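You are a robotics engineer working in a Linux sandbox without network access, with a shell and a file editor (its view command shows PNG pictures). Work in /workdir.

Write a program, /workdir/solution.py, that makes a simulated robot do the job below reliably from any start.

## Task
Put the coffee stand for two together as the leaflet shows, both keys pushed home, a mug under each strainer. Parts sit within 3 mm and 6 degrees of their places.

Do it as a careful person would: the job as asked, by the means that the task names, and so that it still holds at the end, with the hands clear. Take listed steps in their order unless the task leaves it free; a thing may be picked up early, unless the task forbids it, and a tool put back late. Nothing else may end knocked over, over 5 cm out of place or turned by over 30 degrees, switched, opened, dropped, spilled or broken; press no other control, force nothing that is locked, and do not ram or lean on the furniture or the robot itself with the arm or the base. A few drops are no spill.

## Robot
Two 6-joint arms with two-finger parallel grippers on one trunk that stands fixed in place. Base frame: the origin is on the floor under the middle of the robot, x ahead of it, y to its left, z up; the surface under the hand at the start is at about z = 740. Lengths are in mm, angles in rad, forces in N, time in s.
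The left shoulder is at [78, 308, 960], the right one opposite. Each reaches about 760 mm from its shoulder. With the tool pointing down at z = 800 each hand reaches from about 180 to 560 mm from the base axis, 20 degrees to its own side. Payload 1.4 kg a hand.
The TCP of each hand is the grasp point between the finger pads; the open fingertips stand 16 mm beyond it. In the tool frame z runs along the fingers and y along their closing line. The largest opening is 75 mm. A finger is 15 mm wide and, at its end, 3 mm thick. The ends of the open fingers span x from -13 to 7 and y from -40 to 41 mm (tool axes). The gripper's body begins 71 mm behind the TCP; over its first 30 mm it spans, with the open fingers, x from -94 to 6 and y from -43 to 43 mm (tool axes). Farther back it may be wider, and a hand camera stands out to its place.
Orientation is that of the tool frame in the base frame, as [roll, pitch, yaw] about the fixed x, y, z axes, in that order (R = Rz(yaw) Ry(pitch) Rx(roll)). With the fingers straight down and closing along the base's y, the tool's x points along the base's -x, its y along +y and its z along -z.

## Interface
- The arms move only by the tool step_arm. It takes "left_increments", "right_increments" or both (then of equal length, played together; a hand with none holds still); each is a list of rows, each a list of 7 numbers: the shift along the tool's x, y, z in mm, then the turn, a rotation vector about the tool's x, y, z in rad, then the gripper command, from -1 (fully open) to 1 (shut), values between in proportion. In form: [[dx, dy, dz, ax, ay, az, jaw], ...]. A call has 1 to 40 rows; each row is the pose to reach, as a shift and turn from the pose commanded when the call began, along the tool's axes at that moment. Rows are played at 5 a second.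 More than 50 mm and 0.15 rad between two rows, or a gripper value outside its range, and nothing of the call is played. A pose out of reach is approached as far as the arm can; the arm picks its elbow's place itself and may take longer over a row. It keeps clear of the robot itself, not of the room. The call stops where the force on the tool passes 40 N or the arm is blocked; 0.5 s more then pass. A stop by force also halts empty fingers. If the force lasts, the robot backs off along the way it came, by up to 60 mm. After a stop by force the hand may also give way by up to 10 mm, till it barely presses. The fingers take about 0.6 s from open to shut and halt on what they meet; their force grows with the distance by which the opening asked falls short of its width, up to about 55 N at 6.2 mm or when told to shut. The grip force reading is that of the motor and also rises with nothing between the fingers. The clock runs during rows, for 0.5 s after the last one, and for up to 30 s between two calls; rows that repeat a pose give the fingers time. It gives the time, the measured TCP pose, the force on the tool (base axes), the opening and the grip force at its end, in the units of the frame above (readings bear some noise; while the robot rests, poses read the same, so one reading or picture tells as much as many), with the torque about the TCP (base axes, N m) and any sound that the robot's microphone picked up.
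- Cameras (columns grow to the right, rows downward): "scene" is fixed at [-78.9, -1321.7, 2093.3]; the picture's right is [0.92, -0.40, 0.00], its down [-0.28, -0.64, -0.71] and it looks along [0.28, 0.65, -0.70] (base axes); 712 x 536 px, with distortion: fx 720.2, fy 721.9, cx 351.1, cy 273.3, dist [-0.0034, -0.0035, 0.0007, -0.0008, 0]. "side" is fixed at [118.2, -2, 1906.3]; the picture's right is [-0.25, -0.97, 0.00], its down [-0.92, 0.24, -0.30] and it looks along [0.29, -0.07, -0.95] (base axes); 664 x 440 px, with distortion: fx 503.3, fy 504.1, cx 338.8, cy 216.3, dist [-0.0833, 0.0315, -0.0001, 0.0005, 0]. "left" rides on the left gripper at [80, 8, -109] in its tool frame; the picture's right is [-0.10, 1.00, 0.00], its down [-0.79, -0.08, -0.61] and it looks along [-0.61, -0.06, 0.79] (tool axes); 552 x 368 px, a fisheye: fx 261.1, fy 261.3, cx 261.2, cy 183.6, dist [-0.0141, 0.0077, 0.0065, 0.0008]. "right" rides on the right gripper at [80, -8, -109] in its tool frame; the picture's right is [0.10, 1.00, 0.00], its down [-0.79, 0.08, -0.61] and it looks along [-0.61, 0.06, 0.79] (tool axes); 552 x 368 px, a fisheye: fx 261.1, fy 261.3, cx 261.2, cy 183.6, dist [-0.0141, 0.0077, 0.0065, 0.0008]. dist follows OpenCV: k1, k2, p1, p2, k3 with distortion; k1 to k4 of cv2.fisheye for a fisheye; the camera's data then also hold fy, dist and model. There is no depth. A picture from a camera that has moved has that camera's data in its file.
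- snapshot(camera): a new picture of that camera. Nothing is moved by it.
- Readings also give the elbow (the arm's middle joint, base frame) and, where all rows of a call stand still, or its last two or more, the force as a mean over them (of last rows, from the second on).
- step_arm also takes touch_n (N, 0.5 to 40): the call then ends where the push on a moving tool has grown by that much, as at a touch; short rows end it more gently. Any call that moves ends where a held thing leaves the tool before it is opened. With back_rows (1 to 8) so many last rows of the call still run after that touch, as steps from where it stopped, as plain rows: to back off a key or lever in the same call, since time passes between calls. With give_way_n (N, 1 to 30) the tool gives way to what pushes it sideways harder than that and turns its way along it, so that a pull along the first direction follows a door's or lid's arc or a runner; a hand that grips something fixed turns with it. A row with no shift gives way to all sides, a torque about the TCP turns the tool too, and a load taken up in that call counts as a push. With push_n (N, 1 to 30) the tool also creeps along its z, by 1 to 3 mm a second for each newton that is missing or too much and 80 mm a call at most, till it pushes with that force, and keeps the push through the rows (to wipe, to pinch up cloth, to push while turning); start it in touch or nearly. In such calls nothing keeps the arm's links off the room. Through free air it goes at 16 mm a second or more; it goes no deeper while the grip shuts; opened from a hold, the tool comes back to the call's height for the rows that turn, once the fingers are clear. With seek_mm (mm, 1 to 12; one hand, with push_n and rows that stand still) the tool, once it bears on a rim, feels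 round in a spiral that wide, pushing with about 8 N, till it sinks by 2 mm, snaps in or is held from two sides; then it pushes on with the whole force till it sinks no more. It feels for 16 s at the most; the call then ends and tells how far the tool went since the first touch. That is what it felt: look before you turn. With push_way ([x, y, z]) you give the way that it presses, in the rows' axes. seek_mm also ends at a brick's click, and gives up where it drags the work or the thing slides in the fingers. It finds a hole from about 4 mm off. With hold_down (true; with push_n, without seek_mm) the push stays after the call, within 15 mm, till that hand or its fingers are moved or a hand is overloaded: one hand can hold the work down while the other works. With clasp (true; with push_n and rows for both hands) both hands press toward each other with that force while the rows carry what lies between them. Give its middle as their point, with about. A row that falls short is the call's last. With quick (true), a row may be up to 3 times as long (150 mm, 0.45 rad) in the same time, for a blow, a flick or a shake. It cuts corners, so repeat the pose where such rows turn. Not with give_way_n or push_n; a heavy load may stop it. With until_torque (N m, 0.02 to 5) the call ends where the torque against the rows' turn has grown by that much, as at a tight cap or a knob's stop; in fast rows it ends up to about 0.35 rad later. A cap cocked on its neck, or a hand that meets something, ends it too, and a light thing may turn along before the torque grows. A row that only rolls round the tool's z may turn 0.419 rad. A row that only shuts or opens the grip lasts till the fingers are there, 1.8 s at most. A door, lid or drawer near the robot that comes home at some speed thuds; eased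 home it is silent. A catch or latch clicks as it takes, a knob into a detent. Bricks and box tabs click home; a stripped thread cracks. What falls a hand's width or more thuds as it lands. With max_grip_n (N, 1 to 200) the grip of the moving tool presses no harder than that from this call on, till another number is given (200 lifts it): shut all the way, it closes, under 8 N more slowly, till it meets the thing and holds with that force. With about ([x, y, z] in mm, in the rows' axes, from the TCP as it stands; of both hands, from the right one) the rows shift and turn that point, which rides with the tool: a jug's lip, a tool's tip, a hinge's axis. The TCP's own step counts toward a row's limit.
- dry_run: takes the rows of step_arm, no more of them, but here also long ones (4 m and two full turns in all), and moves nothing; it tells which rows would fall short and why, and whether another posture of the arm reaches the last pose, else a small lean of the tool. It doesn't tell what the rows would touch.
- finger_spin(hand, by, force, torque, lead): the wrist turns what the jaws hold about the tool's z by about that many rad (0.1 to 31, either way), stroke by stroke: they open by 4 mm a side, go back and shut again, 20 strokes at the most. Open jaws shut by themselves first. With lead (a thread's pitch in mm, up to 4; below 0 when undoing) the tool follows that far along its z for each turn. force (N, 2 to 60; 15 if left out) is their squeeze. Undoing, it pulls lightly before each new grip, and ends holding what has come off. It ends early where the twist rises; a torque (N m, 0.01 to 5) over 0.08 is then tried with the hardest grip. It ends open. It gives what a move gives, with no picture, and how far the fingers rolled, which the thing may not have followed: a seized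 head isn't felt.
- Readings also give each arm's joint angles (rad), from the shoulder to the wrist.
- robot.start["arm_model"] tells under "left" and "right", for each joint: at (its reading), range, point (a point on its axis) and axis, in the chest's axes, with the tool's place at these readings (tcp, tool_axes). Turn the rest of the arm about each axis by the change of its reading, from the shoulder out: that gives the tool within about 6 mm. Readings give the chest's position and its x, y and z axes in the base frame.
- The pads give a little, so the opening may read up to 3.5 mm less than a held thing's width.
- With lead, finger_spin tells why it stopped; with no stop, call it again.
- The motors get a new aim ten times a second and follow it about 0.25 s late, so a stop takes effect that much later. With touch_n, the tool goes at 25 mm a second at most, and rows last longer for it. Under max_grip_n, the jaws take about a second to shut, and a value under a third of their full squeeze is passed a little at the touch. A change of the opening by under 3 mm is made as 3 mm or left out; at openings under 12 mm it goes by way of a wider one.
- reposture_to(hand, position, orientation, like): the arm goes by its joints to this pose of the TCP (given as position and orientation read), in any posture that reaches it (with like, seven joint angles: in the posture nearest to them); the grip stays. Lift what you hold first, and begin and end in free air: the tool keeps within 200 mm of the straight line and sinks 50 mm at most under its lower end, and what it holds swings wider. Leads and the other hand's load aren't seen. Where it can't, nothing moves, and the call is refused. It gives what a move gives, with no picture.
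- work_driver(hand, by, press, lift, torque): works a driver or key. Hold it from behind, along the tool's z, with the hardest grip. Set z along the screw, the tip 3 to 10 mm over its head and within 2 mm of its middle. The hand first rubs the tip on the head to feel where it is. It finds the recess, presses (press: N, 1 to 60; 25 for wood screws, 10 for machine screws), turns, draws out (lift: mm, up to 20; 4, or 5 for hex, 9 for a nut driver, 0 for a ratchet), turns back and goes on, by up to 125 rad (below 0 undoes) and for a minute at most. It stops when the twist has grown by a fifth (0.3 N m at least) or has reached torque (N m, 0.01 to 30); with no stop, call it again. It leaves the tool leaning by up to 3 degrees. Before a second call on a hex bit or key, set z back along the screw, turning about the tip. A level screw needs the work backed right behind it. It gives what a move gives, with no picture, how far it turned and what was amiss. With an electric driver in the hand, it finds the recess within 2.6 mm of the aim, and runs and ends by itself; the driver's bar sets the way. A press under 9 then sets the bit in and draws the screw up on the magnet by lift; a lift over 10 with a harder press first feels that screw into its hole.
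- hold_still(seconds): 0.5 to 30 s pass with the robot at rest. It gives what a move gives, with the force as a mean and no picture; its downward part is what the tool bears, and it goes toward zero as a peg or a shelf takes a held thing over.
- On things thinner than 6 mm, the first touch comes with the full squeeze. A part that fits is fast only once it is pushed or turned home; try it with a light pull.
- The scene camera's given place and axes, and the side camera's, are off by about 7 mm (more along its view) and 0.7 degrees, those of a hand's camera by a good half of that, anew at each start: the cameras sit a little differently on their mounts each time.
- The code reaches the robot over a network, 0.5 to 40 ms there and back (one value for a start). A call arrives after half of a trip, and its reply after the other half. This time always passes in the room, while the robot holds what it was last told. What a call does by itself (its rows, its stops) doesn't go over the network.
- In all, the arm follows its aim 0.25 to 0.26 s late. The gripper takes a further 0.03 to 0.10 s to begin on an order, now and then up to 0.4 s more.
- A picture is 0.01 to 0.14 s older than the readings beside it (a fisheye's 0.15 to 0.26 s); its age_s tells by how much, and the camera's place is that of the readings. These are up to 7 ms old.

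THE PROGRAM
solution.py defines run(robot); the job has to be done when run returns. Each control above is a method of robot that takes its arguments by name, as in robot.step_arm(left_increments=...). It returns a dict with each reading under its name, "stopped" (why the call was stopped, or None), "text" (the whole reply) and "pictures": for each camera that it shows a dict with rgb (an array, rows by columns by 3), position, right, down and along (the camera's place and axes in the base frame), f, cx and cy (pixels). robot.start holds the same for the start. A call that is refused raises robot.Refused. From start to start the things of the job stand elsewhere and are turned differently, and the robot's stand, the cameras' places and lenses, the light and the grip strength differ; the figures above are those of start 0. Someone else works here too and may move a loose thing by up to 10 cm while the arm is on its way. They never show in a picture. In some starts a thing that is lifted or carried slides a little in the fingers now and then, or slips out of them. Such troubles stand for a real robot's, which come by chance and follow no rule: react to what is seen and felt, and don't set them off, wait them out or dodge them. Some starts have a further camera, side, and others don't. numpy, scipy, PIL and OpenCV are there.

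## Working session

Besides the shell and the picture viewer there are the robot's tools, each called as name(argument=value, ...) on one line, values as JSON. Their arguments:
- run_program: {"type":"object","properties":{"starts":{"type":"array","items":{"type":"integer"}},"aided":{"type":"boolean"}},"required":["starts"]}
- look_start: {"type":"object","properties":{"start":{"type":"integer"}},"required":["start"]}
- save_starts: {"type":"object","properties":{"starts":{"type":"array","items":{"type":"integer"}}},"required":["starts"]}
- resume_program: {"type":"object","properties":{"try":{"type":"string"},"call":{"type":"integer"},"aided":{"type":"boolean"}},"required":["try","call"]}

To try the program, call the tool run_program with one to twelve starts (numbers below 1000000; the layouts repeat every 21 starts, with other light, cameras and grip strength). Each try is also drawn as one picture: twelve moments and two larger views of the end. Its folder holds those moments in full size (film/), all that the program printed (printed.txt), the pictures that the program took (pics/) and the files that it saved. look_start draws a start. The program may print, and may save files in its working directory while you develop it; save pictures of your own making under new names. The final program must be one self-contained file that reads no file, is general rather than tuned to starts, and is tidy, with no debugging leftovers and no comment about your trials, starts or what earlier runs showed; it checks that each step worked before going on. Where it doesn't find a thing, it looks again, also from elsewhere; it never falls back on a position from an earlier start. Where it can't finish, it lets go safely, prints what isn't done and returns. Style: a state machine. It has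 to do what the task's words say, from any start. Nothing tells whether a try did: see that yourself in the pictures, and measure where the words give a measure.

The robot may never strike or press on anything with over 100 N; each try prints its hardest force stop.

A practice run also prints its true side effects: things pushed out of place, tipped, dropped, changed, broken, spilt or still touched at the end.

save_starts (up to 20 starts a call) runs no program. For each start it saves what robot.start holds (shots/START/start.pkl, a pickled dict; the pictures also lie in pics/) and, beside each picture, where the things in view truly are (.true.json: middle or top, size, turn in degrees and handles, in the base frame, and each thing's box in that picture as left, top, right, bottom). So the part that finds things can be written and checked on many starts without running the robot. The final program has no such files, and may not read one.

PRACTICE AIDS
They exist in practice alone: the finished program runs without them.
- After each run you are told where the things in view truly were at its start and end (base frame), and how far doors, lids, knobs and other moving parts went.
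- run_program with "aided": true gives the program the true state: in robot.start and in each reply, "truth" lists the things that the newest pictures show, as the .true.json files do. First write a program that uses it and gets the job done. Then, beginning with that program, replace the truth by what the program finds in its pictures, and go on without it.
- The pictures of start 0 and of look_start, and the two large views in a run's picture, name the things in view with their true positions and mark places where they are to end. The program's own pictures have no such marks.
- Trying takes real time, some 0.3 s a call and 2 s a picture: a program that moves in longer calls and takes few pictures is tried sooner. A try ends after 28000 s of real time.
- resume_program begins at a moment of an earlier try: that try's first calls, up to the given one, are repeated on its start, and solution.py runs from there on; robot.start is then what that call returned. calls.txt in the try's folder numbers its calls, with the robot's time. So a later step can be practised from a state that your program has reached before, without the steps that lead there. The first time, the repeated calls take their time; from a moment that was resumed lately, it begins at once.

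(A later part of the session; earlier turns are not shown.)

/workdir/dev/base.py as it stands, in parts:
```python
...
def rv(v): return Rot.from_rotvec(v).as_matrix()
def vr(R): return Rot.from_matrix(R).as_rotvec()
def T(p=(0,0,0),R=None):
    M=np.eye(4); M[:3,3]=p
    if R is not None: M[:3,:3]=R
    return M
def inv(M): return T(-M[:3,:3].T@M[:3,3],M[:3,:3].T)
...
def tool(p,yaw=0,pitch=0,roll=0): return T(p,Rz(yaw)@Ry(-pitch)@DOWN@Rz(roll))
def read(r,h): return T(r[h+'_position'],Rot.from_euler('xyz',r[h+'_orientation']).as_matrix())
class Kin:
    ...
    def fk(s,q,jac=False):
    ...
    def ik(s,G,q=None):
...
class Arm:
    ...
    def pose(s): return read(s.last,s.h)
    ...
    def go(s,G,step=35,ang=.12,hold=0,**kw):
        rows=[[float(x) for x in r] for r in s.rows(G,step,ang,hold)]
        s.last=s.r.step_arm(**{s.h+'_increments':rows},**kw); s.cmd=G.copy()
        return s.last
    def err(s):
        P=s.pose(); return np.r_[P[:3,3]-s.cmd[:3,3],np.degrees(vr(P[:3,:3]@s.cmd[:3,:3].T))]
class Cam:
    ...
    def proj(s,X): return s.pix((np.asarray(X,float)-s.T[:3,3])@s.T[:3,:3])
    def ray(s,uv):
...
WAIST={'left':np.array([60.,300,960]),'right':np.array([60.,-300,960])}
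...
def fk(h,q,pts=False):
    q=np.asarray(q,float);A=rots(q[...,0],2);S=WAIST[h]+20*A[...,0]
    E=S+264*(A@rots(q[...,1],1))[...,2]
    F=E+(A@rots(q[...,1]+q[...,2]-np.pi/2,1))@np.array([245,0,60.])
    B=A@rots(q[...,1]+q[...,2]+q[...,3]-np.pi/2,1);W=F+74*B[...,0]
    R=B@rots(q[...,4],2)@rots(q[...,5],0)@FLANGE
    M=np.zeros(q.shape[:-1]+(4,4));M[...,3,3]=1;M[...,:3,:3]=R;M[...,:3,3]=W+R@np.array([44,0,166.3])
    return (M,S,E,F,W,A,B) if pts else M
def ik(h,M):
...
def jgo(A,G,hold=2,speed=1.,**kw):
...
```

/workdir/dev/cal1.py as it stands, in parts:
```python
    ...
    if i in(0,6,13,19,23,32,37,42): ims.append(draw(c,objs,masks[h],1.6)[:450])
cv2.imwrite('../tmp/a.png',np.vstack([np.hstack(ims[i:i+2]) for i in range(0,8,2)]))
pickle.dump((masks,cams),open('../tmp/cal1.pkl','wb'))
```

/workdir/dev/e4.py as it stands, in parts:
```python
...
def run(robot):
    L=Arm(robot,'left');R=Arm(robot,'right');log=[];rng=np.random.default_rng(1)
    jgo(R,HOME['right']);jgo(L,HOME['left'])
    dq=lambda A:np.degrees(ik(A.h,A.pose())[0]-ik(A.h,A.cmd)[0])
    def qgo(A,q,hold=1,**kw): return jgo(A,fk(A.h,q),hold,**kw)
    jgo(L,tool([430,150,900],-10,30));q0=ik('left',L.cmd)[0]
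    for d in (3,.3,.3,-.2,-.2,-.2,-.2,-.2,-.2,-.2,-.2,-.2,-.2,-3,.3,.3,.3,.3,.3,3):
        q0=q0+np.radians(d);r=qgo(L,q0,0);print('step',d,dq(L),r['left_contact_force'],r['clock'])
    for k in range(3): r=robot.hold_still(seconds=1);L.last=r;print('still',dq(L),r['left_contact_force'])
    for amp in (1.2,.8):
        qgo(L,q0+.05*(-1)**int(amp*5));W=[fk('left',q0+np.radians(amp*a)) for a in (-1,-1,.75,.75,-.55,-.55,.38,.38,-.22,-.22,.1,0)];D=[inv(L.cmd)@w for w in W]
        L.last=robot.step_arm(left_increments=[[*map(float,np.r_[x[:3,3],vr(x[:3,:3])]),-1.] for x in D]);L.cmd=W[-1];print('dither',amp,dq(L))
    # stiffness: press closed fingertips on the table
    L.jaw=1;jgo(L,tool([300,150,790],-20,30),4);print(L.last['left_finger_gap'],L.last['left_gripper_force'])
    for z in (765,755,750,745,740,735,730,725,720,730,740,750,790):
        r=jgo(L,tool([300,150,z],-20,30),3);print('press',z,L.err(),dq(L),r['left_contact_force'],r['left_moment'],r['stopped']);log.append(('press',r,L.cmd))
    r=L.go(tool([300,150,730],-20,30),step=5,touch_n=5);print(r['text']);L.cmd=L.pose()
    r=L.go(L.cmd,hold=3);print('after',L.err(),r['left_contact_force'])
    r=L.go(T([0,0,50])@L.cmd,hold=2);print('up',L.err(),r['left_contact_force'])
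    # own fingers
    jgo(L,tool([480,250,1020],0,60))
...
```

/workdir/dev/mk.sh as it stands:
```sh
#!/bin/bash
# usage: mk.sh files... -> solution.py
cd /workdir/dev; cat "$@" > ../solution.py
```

run_program(starts=[12])

```text
start 12: the program crashed; ended at 29 s after 28 calls; force stops 0; side effects: none; picture: runs/006_start12/film.png
truly, at the start (base frame, mm): stand post middle [500.0, 224.0, 749.0], turned -179.0 degrees; wooden key middle [279.0, 328.0, 750.0], turned -104.0 degrees; drip dish middle [437.0, -261.0, 748.0], turned -174.0 degrees; blue enamel mug middle [720.0, -273.0, 771.0], turned -55.0 degrees; strainer cone middle [412.0, -449.0, 812.0], turned 0.0 degrees; stand post middle [504.0, 316.0, 749.0], turned 180.0 degrees; wooden key middle [649.0, 254.0, 750.0], turned 96.0 degrees; drip dish middle [289.0, -165.0, 748.0], turned -32.0 degrees; blue enamel mug middle [588.0, -260.0, 771.0], turned 97.0 degrees; strainer cone middle [508.0, -449.0, 812.0], turned 0.0 degrees; top board middle [600.0, 0.0, 759.0], turned -90.0 degrees; painted crest middle [530.0, 380.0, 776.0], turned 0.0 degrees; stand base middle [445.0, 0.0, 756.0], turned -90.0 degrees
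truly, at the end (base frame, mm): stand post middle [500.0, 224.0, 749.0], turned -179.0 degrees; wooden key middle [279.0, 328.0, 750.0], turned -104.0 degrees; drip dish middle [437.0, -261.0, 748.0], turned -174.0 degrees; blue enamel mug middle [720.0, -273.0, 771.0], turned -55.0 degrees; strainer cone middle [412.0, -449.0, 812.0], turned 0.0 degrees; stand post middle [504.0, 316.0, 749.0], turned 180.0 degrees; wooden key middle [649.0, 254.0, 750.0], turned 96.0 degrees; drip dish middle [289.0, -165.0, 748.0], turned -32.0 degrees; blue enamel mug middle [588.0, -260.0, 771.0], turned 97.0 degrees; strainer cone middle [508.0, -449.0, 812.0], turned 0.0 degrees; top board middle [600.0, 0.0, 759.0], turned -90.0 degrees; painted crest middle [530.0, 380.0, 776.0], turned 0.0 degrees; stand base middle [445.0, 0.0, 756.0], turned -90.0 degrees; leaflet middle [806.0, 110.0, 873.0], turned -99.0 degrees
step 3 [-0.253 -0.279 -0.233  0.081 -0.131 -0.501] [3.3, -2.1, 0.8] 8.2
step 0.3 [-0.299 -0.183 -0.214  0.154 -0.148 -0.26 ] [3.6, -0.6, -0.4] 9.0
step 0.3 [-0.284  0.026 -0.028 -0.009  0.081 -0.171] [-4.8, 1.3, -0.5] 9.7
step -0.2 [-0.174  0.19   0.015  0.054 -0.007  0.02 ] [-1.5, 0.0, -0.4] 10.5
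step -0.2 [ 0.153  0.212  0.142 -0.154 -0.171 -0.05 ] [0.6, -1.4, -0.4] 11.2
step -0.2 [-0.091  0.301 -0.052 -0.042  0.196 -0.02 ] [1.4, -0.6, -0.5] 12.0
step -0.2 [ 0.137  0.189  0.055 -0.019 -0.004  0.141] [1.4, -2.0, -0.3] 12.7
step -0.2 [ 0.225  0.355 -0.087  0.262  0.038  0.151] [-1.2, 0.8, -0.5] 13.4
step -0.2 [ 0.218  0.505 -0.114  0.35   0.085 -0.08 ] [-0.8, 0.0, -0.4] 14.2
step -0.2 [ 0.036  0.509 -0.212  0.142  0.019 -0.06 ] [1.6, 0.6, -1.0] 14.9
step -0.2 [ 0.123  0.438 -0.127  0.31   0.022 -0.141] [1.0, -0.3, -1.1] 15.7
step -0.2 [ 0.118  0.179  0.115  0.12  -0.143 -0.166] [1.9, -0.5, -0.9] 16.4
step -0.2 [-0.122  0.188  0.217 -0.138  0.322 -0.306] [-3.9, 2.8, -1.2] 17.2
step -3 [0.152 0.309 0.018 0.334 0.131 0.116] [-2.6, 1.0, -2.1] 18.1
step 0.3 [-0.13   0.085 -0.097  0.158 -0.07  -0.08 ] [-3.6, 1.1, -0.3] 18.9
step 0.3 [-0.046 -0.309 -0.123 -0.107 -0.243 -0.23 ] [0.8, -0.8, 0.7] 19.6
step 0.3 [ 0.018 -0.186 -0.132 -0.103 -0.339  0.127] [0.8, -0.8, 1.2] 20.4
step 0.3 [-0.094 -0.02  -0.05  -0.003 -0.07  -0.069] [-1.9, -1.0, 1.7] 21.1
step 0.3 [-0.046 -0.061 -0.197 -0.276 -0.262  0.126] [1.0, 0.0, 1.2] 21.9
step 3 [-0.009 -0.174  0.433 -0.627 -0.118 -0.037] [-5.5, 1.6, -0.1] 23.0
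still [-0.008 -0.161  0.417 -0.511 -0.136 -0.042] [-0.8, 0.3, 0.7]
still [-0.008 -0.161  0.417 -0.511 -0.136 -0.042] [-0.6, -0.5, 0.4]
still [-0.008 -0.161  0.417 -0.511 -0.136 -0.042] [0.0, -0.2, -0.5]
Traceback (most recent call last):
  File "solution.py", line 130, in run
    L.last=robot.step_arm(left_increments=[[*map(float,np.r_[x[:3,3],vr(x[:3,:3])]),-1.] for x in D]);L.cmd=W[-1];print('dither',amp,dq(L))
           ~~~~~~~~~~~~~~^^^^^^^^^^^^^^^^^^^^^^^^^^^^^^^^^^^^^^^^^^^^^^^^^^^^^^^^^^^^^^^^^^^^^^^^^^^^
Refused: row 1 steps farther than a row can; nothing moved
```

```bash
cd /workdir; python3 - <<'E'
s=open('dev/e4.py').read()
a=s.index("    for d in (3,");b=s.index("    # stiffness")
s=s[:a]+'''    for k in range(5): r=L.go(L.cmd,hold=k);print('zero',k,L.err(),r['clock'])
    for k in range(10): r=L.go(T([0,.4,0])@L.cmd,hold=2);print('y+.4',L.err(),dq(L))
    for k in range(4):
        G=tool(np.array([430,150,900])+rng.normal(size=3)*25,-10,30);jgo(L,G)
        for j in range(6):
            P=L.pose();e=np.r_[P[:3,3]-G[:3,3],np.degrees(vr(P[:3,:3]@G[:3,:3].T))];print('servo',k,j,e)
            L.go(L.cmd@inv(P)@G,hold=1)
    q0=ik('left',L.cmd)[0]
    for amp in (.7,.5,.7,.5):
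        qgo(L,q0+.02*rng.normal(size=6));qgo(L,q0);print('before',L.err());W=[fk('left',q0+np.radians(amp*a)*np.array([1,1,-1,1,1,1])) for a in (-1,-1,.75,.75,-.55,-.55,.38,.38,-.22,-.22,.1,0)];D=[inv(L.cmd)@w for w in W]
        L.last=robot.step_arm(left_increments=[[*map(float,np.r_[x[:3,3],vr(x[:3,:3])]),-1.] for x in D]);L.cmd=W[-1];print('dither',amp,L.err(),dq(L))
'''+s[b:]
open('dev/e4.py','w').write(s)
E
dev/mk.sh base.py e4.py
```

```text
(no output)
```

run_program(starts=[12])

```text
start 12: the program ran to its end; ended at 132 s after 100 calls; force stops 1, the hardest at 45 N; side effects: none; picture: runs/007_start12/film.png
truly, at the start (base frame, mm): stand post middle [500.0, 224.0, 749.0], turned -179.0 degrees; wooden key middle [279.0, 328.0, 750.0], turned -104.0 degrees; drip dish middle [437.0, -261.0, 748.0], turned -174.0 degrees; blue enamel mug middle [720.0, -273.0, 771.0], turned -55.0 degrees; strainer cone middle [412.0, -449.0, 812.0], turned 0.0 degrees; stand post middle [504.0, 316.0, 749.0], turned 180.0 degrees; wooden key middle [649.0, 254.0, 750.0], turned 96.0 degrees; drip dish middle [289.0, -165.0, 748.0], turned -32.0 degrees; blue enamel mug middle [588.0, -260.0, 771.0], turned 97.0 degrees; strainer cone middle [508.0, -449.0, 812.0], turned 0.0 degrees; top board middle [600.0, 0.0, 759.0], turned -90.0 degrees; painted crest middle [530.0, 380.0, 776.0], turned 0.0 degrees; stand base middle [445.0, 0.0, 756.0], turned -90.0 degrees
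truly, at the end (base frame, mm): stand post middle [500.0, 224.0, 749.0], turned -179.0 degrees; wooden key middle [279.0, 328.0, 750.0], turned -104.0 degrees; drip dish middle [437.0, -261.0, 748.0], turned -174.0 degrees; blue enamel mug middle [720.0, -273.0, 771.0], turned -55.0 degrees; strainer cone middle [412.0, -449.0, 812.0], turned 0.0 degrees; stand post middle [504.0, 316.0, 749.0], turned 180.0 degrees; wooden key middle [649.0, 254.0, 750.0], turned 96.0 degrees; drip dish middle [289.0, -165.0, 748.0], turned -32.0 degrees; blue enamel mug middle [588.0, -260.0, 771.0], turned 97.0 degrees; strainer cone middle [508.0, -449.0, 812.0], turned 0.0 degrees; top board middle [600.0, 0.0, 759.0], turned -90.0 degrees; painted crest middle [530.0, 380.0, 776.0], turned 0.0 degrees
passed its limit at 45 N (the readings are from after the stop); the commanded pose is now the measured one
press 735 [0. 0. 0. 0. 0. 0.] [0. 0. 0. 0. 0. 0.] [-2.1, 1.9, 8.3] [0.05, 0.13, 0.02] stopped in row 2 (left hand): the force on the tool passed its limit at 45 N (the readings are from after the stop); the commanded pose is now the measured one
press 730 [ 4.     0.5   30.4    0.238  0.133  0.416] [ 0.471 -8.654 -1.594 10.478  0.08   0.108] [-4.0, 2.8, 10.8] [0.01, 0.14, -0.01] None
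press 725 [ 4.     0.5   35.4    0.238  0.133  0.416] [  0.471 -10.224  -1.582  12.035   0.08    0.108] [-3.3, 1.6, 11.1] [0.08, 0.13, 0.0] None
press 720 [ 4.     0.5   40.4    0.238  0.133  0.416] [  0.471 -11.805  -1.537  13.572   0.08    0.108] [-3.4, 1.3, 12.3] [0.05, 0.11, -0.02] None
press 730 [ 4.     0.5   30.5    0.238  0.133  0.416] [ 0.471 -8.682 -1.598 10.51   0.08   0.108] [-2.8, 0.9, 9.9] [0.06, 0.12, 0.02] None
press 740 [ 2.7    1.4   24.9    0.383  0.385  0.33 ] [ 0.507 -6.989 -1.625  9.123  0.003  0.206] [-0.6, 0.4, -1.1] [-0.02, -0.01, -0.02] None
press 750 [ 5.    -0.    26.     0.105  0.059  0.359] [ 0.561 -6.65  -2.198  8.93  -0.051  0.204] [-0.4, -0.1, -0.8] [-0.05, -0.04, 0.02] None
press 790 [ 3.7    0.7   25.8    0.183  0.275  0.359] [ 0.566 -5.207 -3.244  8.76  -0.102  0.182] [0.6, 0.8, -1.5] [0.0, 0.01, -0.01] None
clock: 89.3
left_position: [305.4, 149.2, 803.5]
left_orientation: [-3.142, 0.523, 2.801]
left_contact_force: [0.4, -0.1, 0.6]
left_moment: [0.01, 0.02, 0.0]
left_finger_gap: 0.0
left_gripper_force: 0.1
left_joint angles: [0.59, 0.079, 0.0, 2.578, -0.026, 1.693, 0.216]
left_elbow: [93.9, 277.0, 1223.2]
left hand out of reach, approached as far as the arm can: row 4 (row 4: the arm would meet the robot's body; short by 6.0 mm and 0.0 rad)
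right_position: [401.6, -400.9, 1016.7]
right_orientation: [-3.14, 0.52, 3.14]
right_contact_force: [0.1, 0.1, 0.3]
right_moment: [-0.01, -0.01, -0.01]
right_finger_gap: 74.9
right_gripper_force: 0.1
right_joint angles: [-0.326, 0.026, 0.0, 1.689, 0.927, 1.414, -0.283]
right_elbow: [85.8, -309.1, 1224.0]
left joints allow a turn about the tool's z of: [2.443, 0.0]
chest position: [0.2, -0.1, 959.9]
chest axes: [[1.0, 0.0, 0.0], [0.0, 1.0, 0.0], [0.0, 0.0, 1.0]]
stops so far: 1, the hardest at 45 N
after [0. 0. 0. 0. 0. 0.] [0.2, -1.2, 1.0]
up [-1.7    1.5   -3.1    0.171  0.304 -0.081] [0.6, 0.5, -1.5]
jaw -1 74.5 0.1
jaw -0.5 56.5 0.0
jaw 0 37.4 0.2
jaw 0.5 18.4 0.0
jaw 0.8 6.8 0.1
jaw 1 0.0 39.3
```

```bash
cd /workdir; grep -v -E '^(right|chest|left_(elb|joint|grip|fing))' runs/007*/printed.txt | cut -c1-200
```

```text
zero 0 [-0.9   -0.4    3.3   -0.111 -0.178  0.123] 8.0
zero 1 [-1.    -0.4    3.3   -0.111 -0.178  0.123] 9.0
zero 2 [-1.    -0.4    3.2   -0.111 -0.178  0.123] 10.1
zero 3 [-1.    -0.4    3.2   -0.111 -0.178  0.123] 11.5
zero 4 [-1.    -0.4    3.1   -0.111 -0.178  0.123] 13.0
y+.4 [-1.1   -0.8    3.1   -0.111 -0.178  0.123] [-0.191 -0.509 -0.045  0.38   0.127 -0.29 ]
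y+.4 [-0.8   -0.7    3.1   -0.111 -0.178  0.237] [-0.171 -0.455 -0.114  0.405  0.174 -0.373]
y+.4 [-0.2   -0.1    1.7   -0.034 -0.076  0.157] [-0.047 -0.205 -0.127  0.271  0.099 -0.179]
y+.4 [-0.2   -0.5    1.7   -0.034 -0.076  0.157] [-0.106 -0.172 -0.171  0.287  0.128 -0.231]
y+.4 [-0.2   -0.9    1.7   -0.034 -0.076  0.157] [-0.165 -0.138 -0.214  0.302  0.157 -0.283]
y+.4 [-0.4   -1.1    1.2   -0.034 -0.076  0.157] [-0.208 -0.122 -0.114  0.191  0.178 -0.321]
y+.4 [-0.4   -1.5    1.2   -0.034 -0.076  0.157] [-0.267 -0.089 -0.157  0.206  0.207 -0.373]
y+.4 [-0.6   -1.7    0.7   -0.034 -0.076  0.157] [-0.31  -0.073 -0.057  0.094  0.228 -0.41 ]
y+.4 [-0.3   -0.8    0.6    0.064 -0.093  0.329] [-0.224 -0.057 -0.057  0.105  0.354 -0.438]
y+.4 [-0.3   -1.2    0.6    0.064 -0.093  0.329] [-0.283 -0.024 -0.099  0.12   0.383 -0.49 ]
servo 0 0 [-1.04   0.26  -2.861  0.26   0.164  0.242]
servo 0 1 [ 0.36  -0.54   0.539 -0.034 -0.076 -0.187]
servo 0 2 [ 0.46  -0.24   0.439 -0.034 -0.076 -0.187]
servo 0 3 [ 0.76   0.26   0.639 -0.053 -0.13   0.094]
servo 0 4 [-0.64   0.16  -0.161 -0.297  0.203  0.037]
servo 0 5 [-0.34   0.46  -0.061 -0.004  0.094 -0.015]
servo 1 0 [-0.121  0.566 -1.159  0.017  0.265 -0.135]
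servo 1 1 [-0.421 -0.234 -0.859  0.124  0.246 -0.073]
servo 1 2 [-0.021 -0.234  0.541 -0.053 -0.189  0.386]
servo 1 3 [-0.221  0.266  0.341  0.074 -0.036 -0.015]
servo 1 4 [-0.021  0.366  0.241  0.074 -0.036 -0.015]
servo 1 5 [ 0.079  0.166  0.241  0.064 -0.093 -0.015]
servo 2 0 [-1.076  0.772 -1.214  0.064 -0.093 -0.015]
servo 2 1 [ 1.224  0.372  0.186  0.034 -0.262  0.042]
servo 2 2 [ 0.524 -0.528  1.286  0.094  0.076 -0.072]
servo 2 3 [ 0.324 -0.628  1.086  0.094  0.076 -0.072]
servo 2 4 [-0.476  0.272 -0.614  0.134  0.302 -0.015]
servo 2 5 [-0.576  0.272 -1.814  0.045  0.085  0.014]
servo 3 0 [-0.653  1.689  1.332 -0.063 -0.187 -0.078]
servo 3 1 [-0.853  0.689 -0.668  0.045  0.085 -0.101]
servo 3 2 [ 0.547 -0.311 -0.768  0.026  0.03  -0.106]
servo 3 3 [ 0.147 -1.111 -0.268 -0.082 -0.009  0.352]
servo 3 4 [ 0.247 -0.811 -0.268 -0.062  0.104 -0.164]
servo 3 5 [ 0.147  0.089 -0.468  0.045  0.085 -0.216]
before [-1.174 -0.173 -1.673 -0.163  0.156 -0.075]
dither 0.7 [-0.774 -0.173 -1.573 -0.017  0.073 -0.098] [-0.041  0.003  0.347 -0.294 -0.066  0.028]
before [-0.074 -0.273  0.027  0.071 -0.001 -0.212]
dither 0.5 [-0.974  0.527 -1.273  0.188  0.095 -0.041] [-0.041 -0.031  0.295 -0.11   0.119  0.066]
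before [-0.274  0.627  1.027 -0.202 -0.361 -0.219]
dither 0.7 [-0.574  0.927  0.227 -0.173  0.099 -0.189] [ 0.213 -0.197  0.182  0.009 -0.37   0.256]
before [-0.074  1.427  0.227  0.218  0.265  0.016]
dither 0.5 [-1.074  0.327 -1.673 -0.017  0.072  0.017] [-0.001 -0.083  0.479 -0.331 -0.03  -0.037]
0.0 37.8
press 765 [ 5.8   -1.8    5.    -0.365 -0.199  0.668] [ 0.425 -0.548 -1.271  1.488 -0.047 -0.308] [-0.6, -0.2, 1.0] [0.0, 0.01, 0.0] None
press 755 [ 6.6   -1.6    5.7   -0.195 -0.016  0.612] [ 0.553 -0.73  -1.62   2.243 -0.104 -0.127] [-2.0, 0.3, 5.5] [-0.01, 0.01, 0.03] None
press 750 [ 6.6   -1.4   10.3   -0.233 -0.123  0.497] [ 0.593 -2.137 -1.605  3.507 -0.156  0.023] [-4.8, 1.3, 12.7] [0.06, 0.14, 0.03] None
press 745 [ 6.6   -1.4   14.8   -0.272 -0.231  0.497] [ 0.574 -3.518 -1.592  4.764 -0.122  0.02 ] [-7.6, 4.8, 23.3] [0.03, 0.2, 0.04] None
press 740 [ 5.9   -1.5   18.7   -0.179 -0.265  0.44 ] [ 0.408 -4.798 -1.534  6.017  0.015 -0.027] [-11.3, 7.2, 33.1] [0.05, 0.31, 0.04] None
STOP stopped in row 2 (left hand): the force on the tool passed its limit at 45 N (the readings are from after the stop); the commanded pose is now the measured one
press 735 [0. 0. 0. 0. 0. 0.] [0. 0. 0. 0. 0. 0.] [-2.1, 1.9, 8.3] [0.05, 0.13, 0.02] stopped in row 2 (left hand): the force on the tool passed its limit at 45 N (the readings are from after the stop
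press 730 [ 4.     0.5   30.4    0.238  0.133  0.416] [ 0.471 -8.654 -1.594 10.478  0.08   0.108] [-4.0, 2.8, 10.8] [0.01, 0.14, -0.01] None
press 725 [ 4.     0.5   35.4    0.238  0.133  0.416] [  0.471 -10.224  -1.582  12.035   0.08    0.108] [-3.3, 1.6, 11.1] [0.08, 0.13, 0.0] None
press 720 [ 4.     0.5   40.4    0.238  0.133  0.416] [  0.471 -11.805  -1.537  13.572   0.08    0.108] [-3.4, 1.3, 12.3] [0.05, 0.11, -0.02] None
press 730 [ 4.     0.5   30.5    0.238  0.133  0.416] [ 0.471 -8.682 -1.598 10.51   0.08   0.108] [-2.8, 0.9, 9.9] [0.06, 0.12, 0.02] None
press 740 [ 2.7    1.4   24.9    0.383  0.385  0.33 ] [ 0.507 -6.989 -1.625  9.123  0.003  0.206] [-0.6, 0.4, -1.1] [-0.02, -0.01, -0.02] None
press 750 [ 5.    -0.    26.     0.105  0.059  0.359] [ 0.561 -6.65  -2.198  8.93  -0.051  0.204] [-0.4, -0.1, -0.8] [-0.05, -0.04, 0.02] None
press 790 [ 3.7    0.7   25.8    0.183  0.275  0.359] [ 0.566 -5.207 -3.244  8.76  -0.102  0.182] [0.6, 0.8, -1.5] [0.0, 0.01, -0.01] None
clock: 89.3
left_position: [305.4, 149.2, 803.5]
left_orientation: [-3.142, 0.523, 2.801]
left_contact_force: [0.4, -0.1, 0.6]
left_moment: [0.01, 0.02, 0.0]
left hand out of reach, approached as far as the arm can: row 4 (row 4: the arm would meet the robot's body; short by 6.0 mm and 0.0 rad)
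left joints allow a turn about the tool's z of: [2.443, 0.0]
stops so far: 1, the hardest at 45 N
after [0. 0. 0. 0. 0. 0.] [0.2, -1.2, 1.0]
up [-1.7    1.5   -3.1    0.171  0.304 -0.081] [0.6, 0.5, -1.5]
jaw -1 74.5 0.1
jaw -0.5 56.5 0.0
jaw 0 37.4 0.2
jaw 0.5 18.4 0.0
jaw 0.8 6.8 0.1
jaw 1 0.0 39.3
```

```bash
cd /workdir
python3 - <<'E'
import sys; sys.path.insert(0,'/workdir/dev')
from base import *
log=pickle.load(open('runs/007_start12/log.pkl','rb'))
g=lambda im:(255*(im/200).clip(0,1)**.5).astype('uint8')[...,::-1]
a=[cv2.resize(g(l[2]['rgb'][:260,90:450]),None,fx=2,fy=2,interpolation=cv2.INTER_CUBIC) for l in log if l[0]=='other']
b=[cv2.resize(g(l[2]['rgb'][108:368,90:450]),None,fx=2,fy=2,interpolation=cv2.INTER_CUBIC) for l in log if l[0]=='own']
cv2.imwrite('tmp/a.png',np.vstack([np.hstack(a[:2]),np.hstack(a[2:]),np.hstack([b[0],b[3]])]))
E
```

```text
(no output)
```

View /workdir/tmp/a.png

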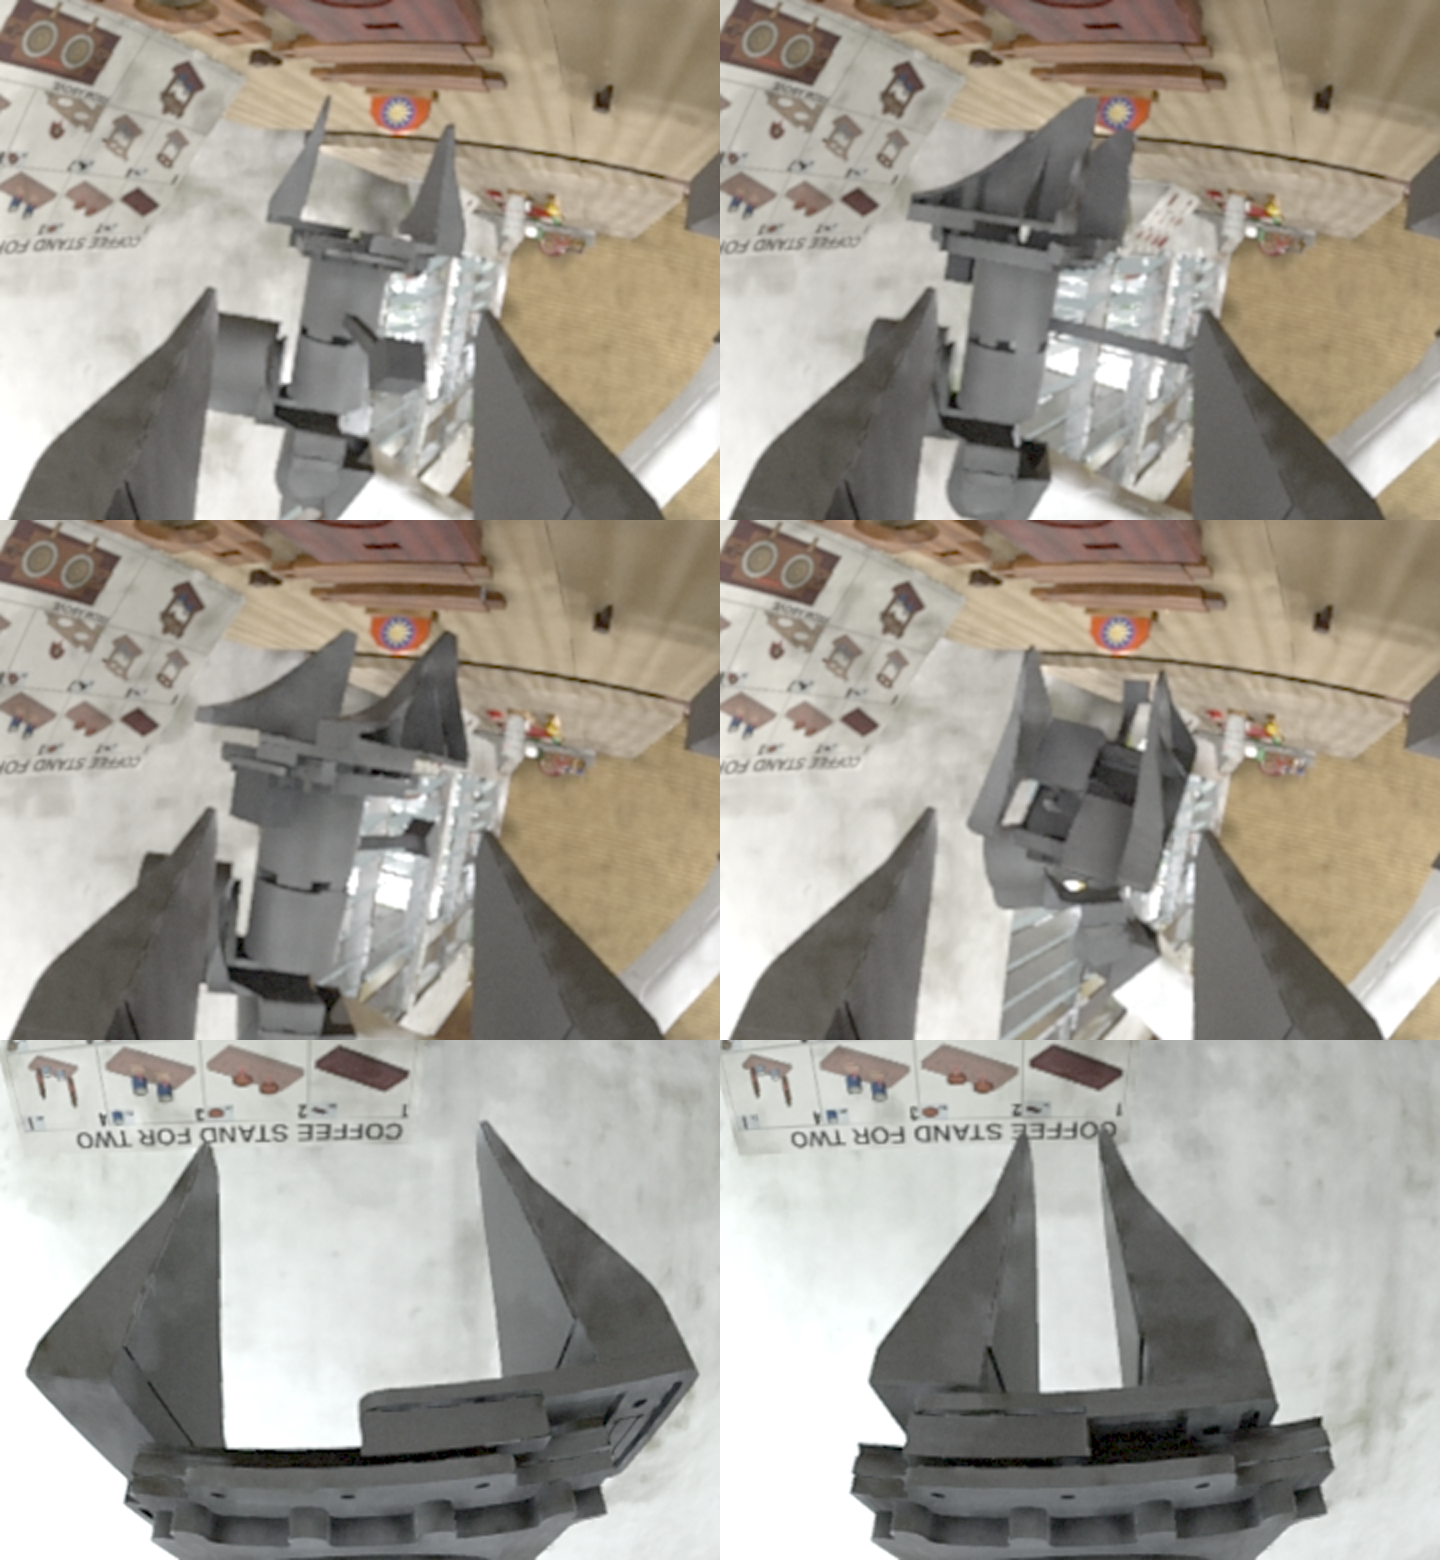

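```bash
cd /workdir/dev; cat > ../tmp/t.py <<'E'
import sys; sys.path.insert(0,'/workdir/dev')
from edge0 import *
log=pickle.load(open('../runs/007_start12/log.pkl','rb'))
tw=lambda d:T(d[:3],rv(np.radians(d[3:])))
CAL={'left':([0.4, 1.2, 0.0, 1.1, -1.9, -3.9],[-1.5, -0.4, 0.9, 0.1, 0.4, -0.2],[4.8, 2.6, 1.2, 0.5, -0.9, 0.4]),'right':([-0.1, 0.1, -0.1, -3.5, 1.1, -1.8],[-1.3, 0.8, 0.8, -0.1, -0.4, 0.9],[-15.8, -1.9, 1.5, -0.4, -0.2, -0.1])}
def true(r,h):
    o,c,b=map(np.array,CAL[h]);W=T(WAIST[h]);return W@tw(b)@inv(W)@fk(h,ik(h,read(r,h))[0]+np.radians(o))
def ortho(l,h,o,u,v,ur,vr_,s=4):
    c=Cam(l[2]);c.T=true(l[1],h)@inv(read(l[1],h))@c.T@tw(np.array(CAL[h][1]));M=true(l[1],'left')
    a,b=np.meshgrid(np.arange(*ur,1/s),np.arange(*vr_,1/s));X=np.array(o)+a[...,None]*u+b[...,None]*v
    im=cv2.remap((255*(c.rgb/200).clip(0,1)**.5).astype('uint8')[...,::-1].copy(),c.proj(X@M[:3,:3].T+M[:3,3]).astype('float32'),None,cv2.INTER_CUBIC)
    for x in range(ur[0],ur[1],20):
        cv2.line(im,((x-ur[0])*s,0),((x-ur[0])*s,2000),(0,200,255),1);cv2.putText(im,str(x),((x-ur[0])*s+2,12),0,.45,(0,0,255))
    for y in range(vr_[0],vr_[1],20):
        cv2.line(im,(0,(y-vr_[0])*s),(2000,(y-vr_[0])*s),(0,200,255),1);cv2.putText(im,str(y),(2,(y-vr_[0])*s+12),0,.45,(0,0,255))
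    return im
own=[l for l in log if l[0]=='own'];oth=[l for l in log if l[0]=='other'];X,Y,Z=np.eye(3)
a=[ortho(own[0],'left',[0,-37.3,0],X,Z,(-100,20),(-120,40)),ortho(own[0],'left',[0,37.3,0],X,Z,(-100,20),(-120,40)),ortho(own[0],'left',[6,0,0],Y,Z,(-80,80),(-120,40))]
b=[ortho(oth[2],'right',[0,-37.3,0],X,Z,(-100,20),(-120,40)),ortho(oth[2],'right',[0,37.3,0],X,Z,(-100,20),(-120,40)),ortho(oth[0],'right',[0,0,0],Y,Z,(-80,80),(-120,40))]
cv2.imwrite('../tmp/a.png',np.vstack([np.hstack(a),np.hstack(b)]))
# plate corners
def tri(cs,us):
    A=np.zeros((3,3));B=np.zeros(3)
    for c,u in zip(cs,us):
        d=c.ray(u);M=np.eye(3)-np.outer(d,d);A+=M;B+=M@c.T[:3,3]
    return np.linalg.solve(A,B)
s=pickle.load(open('../shots/12/start.pkl','rb'));a=Cam(s['pictures']['scene']);b=Cam(s['pictures']['side'])
print(tri([a,b],[[72,291],[1274-712,238]]),tri([a,b],[[0,212],[1339-712,316]]))
P=tri([a,b],[[72,291],[1274-712,238]]);d=a.ray([83,309]);t=(P[0]-a.T[0,3])/d[0];print(a.T[:3,3]+t*d)
E
python3 ../tmp/t.py
```

```text
[ 155.129 -415.486  861.466] [ -78.327 -410.425  865.969]
[ 155.129 -415.992  805.078]
```

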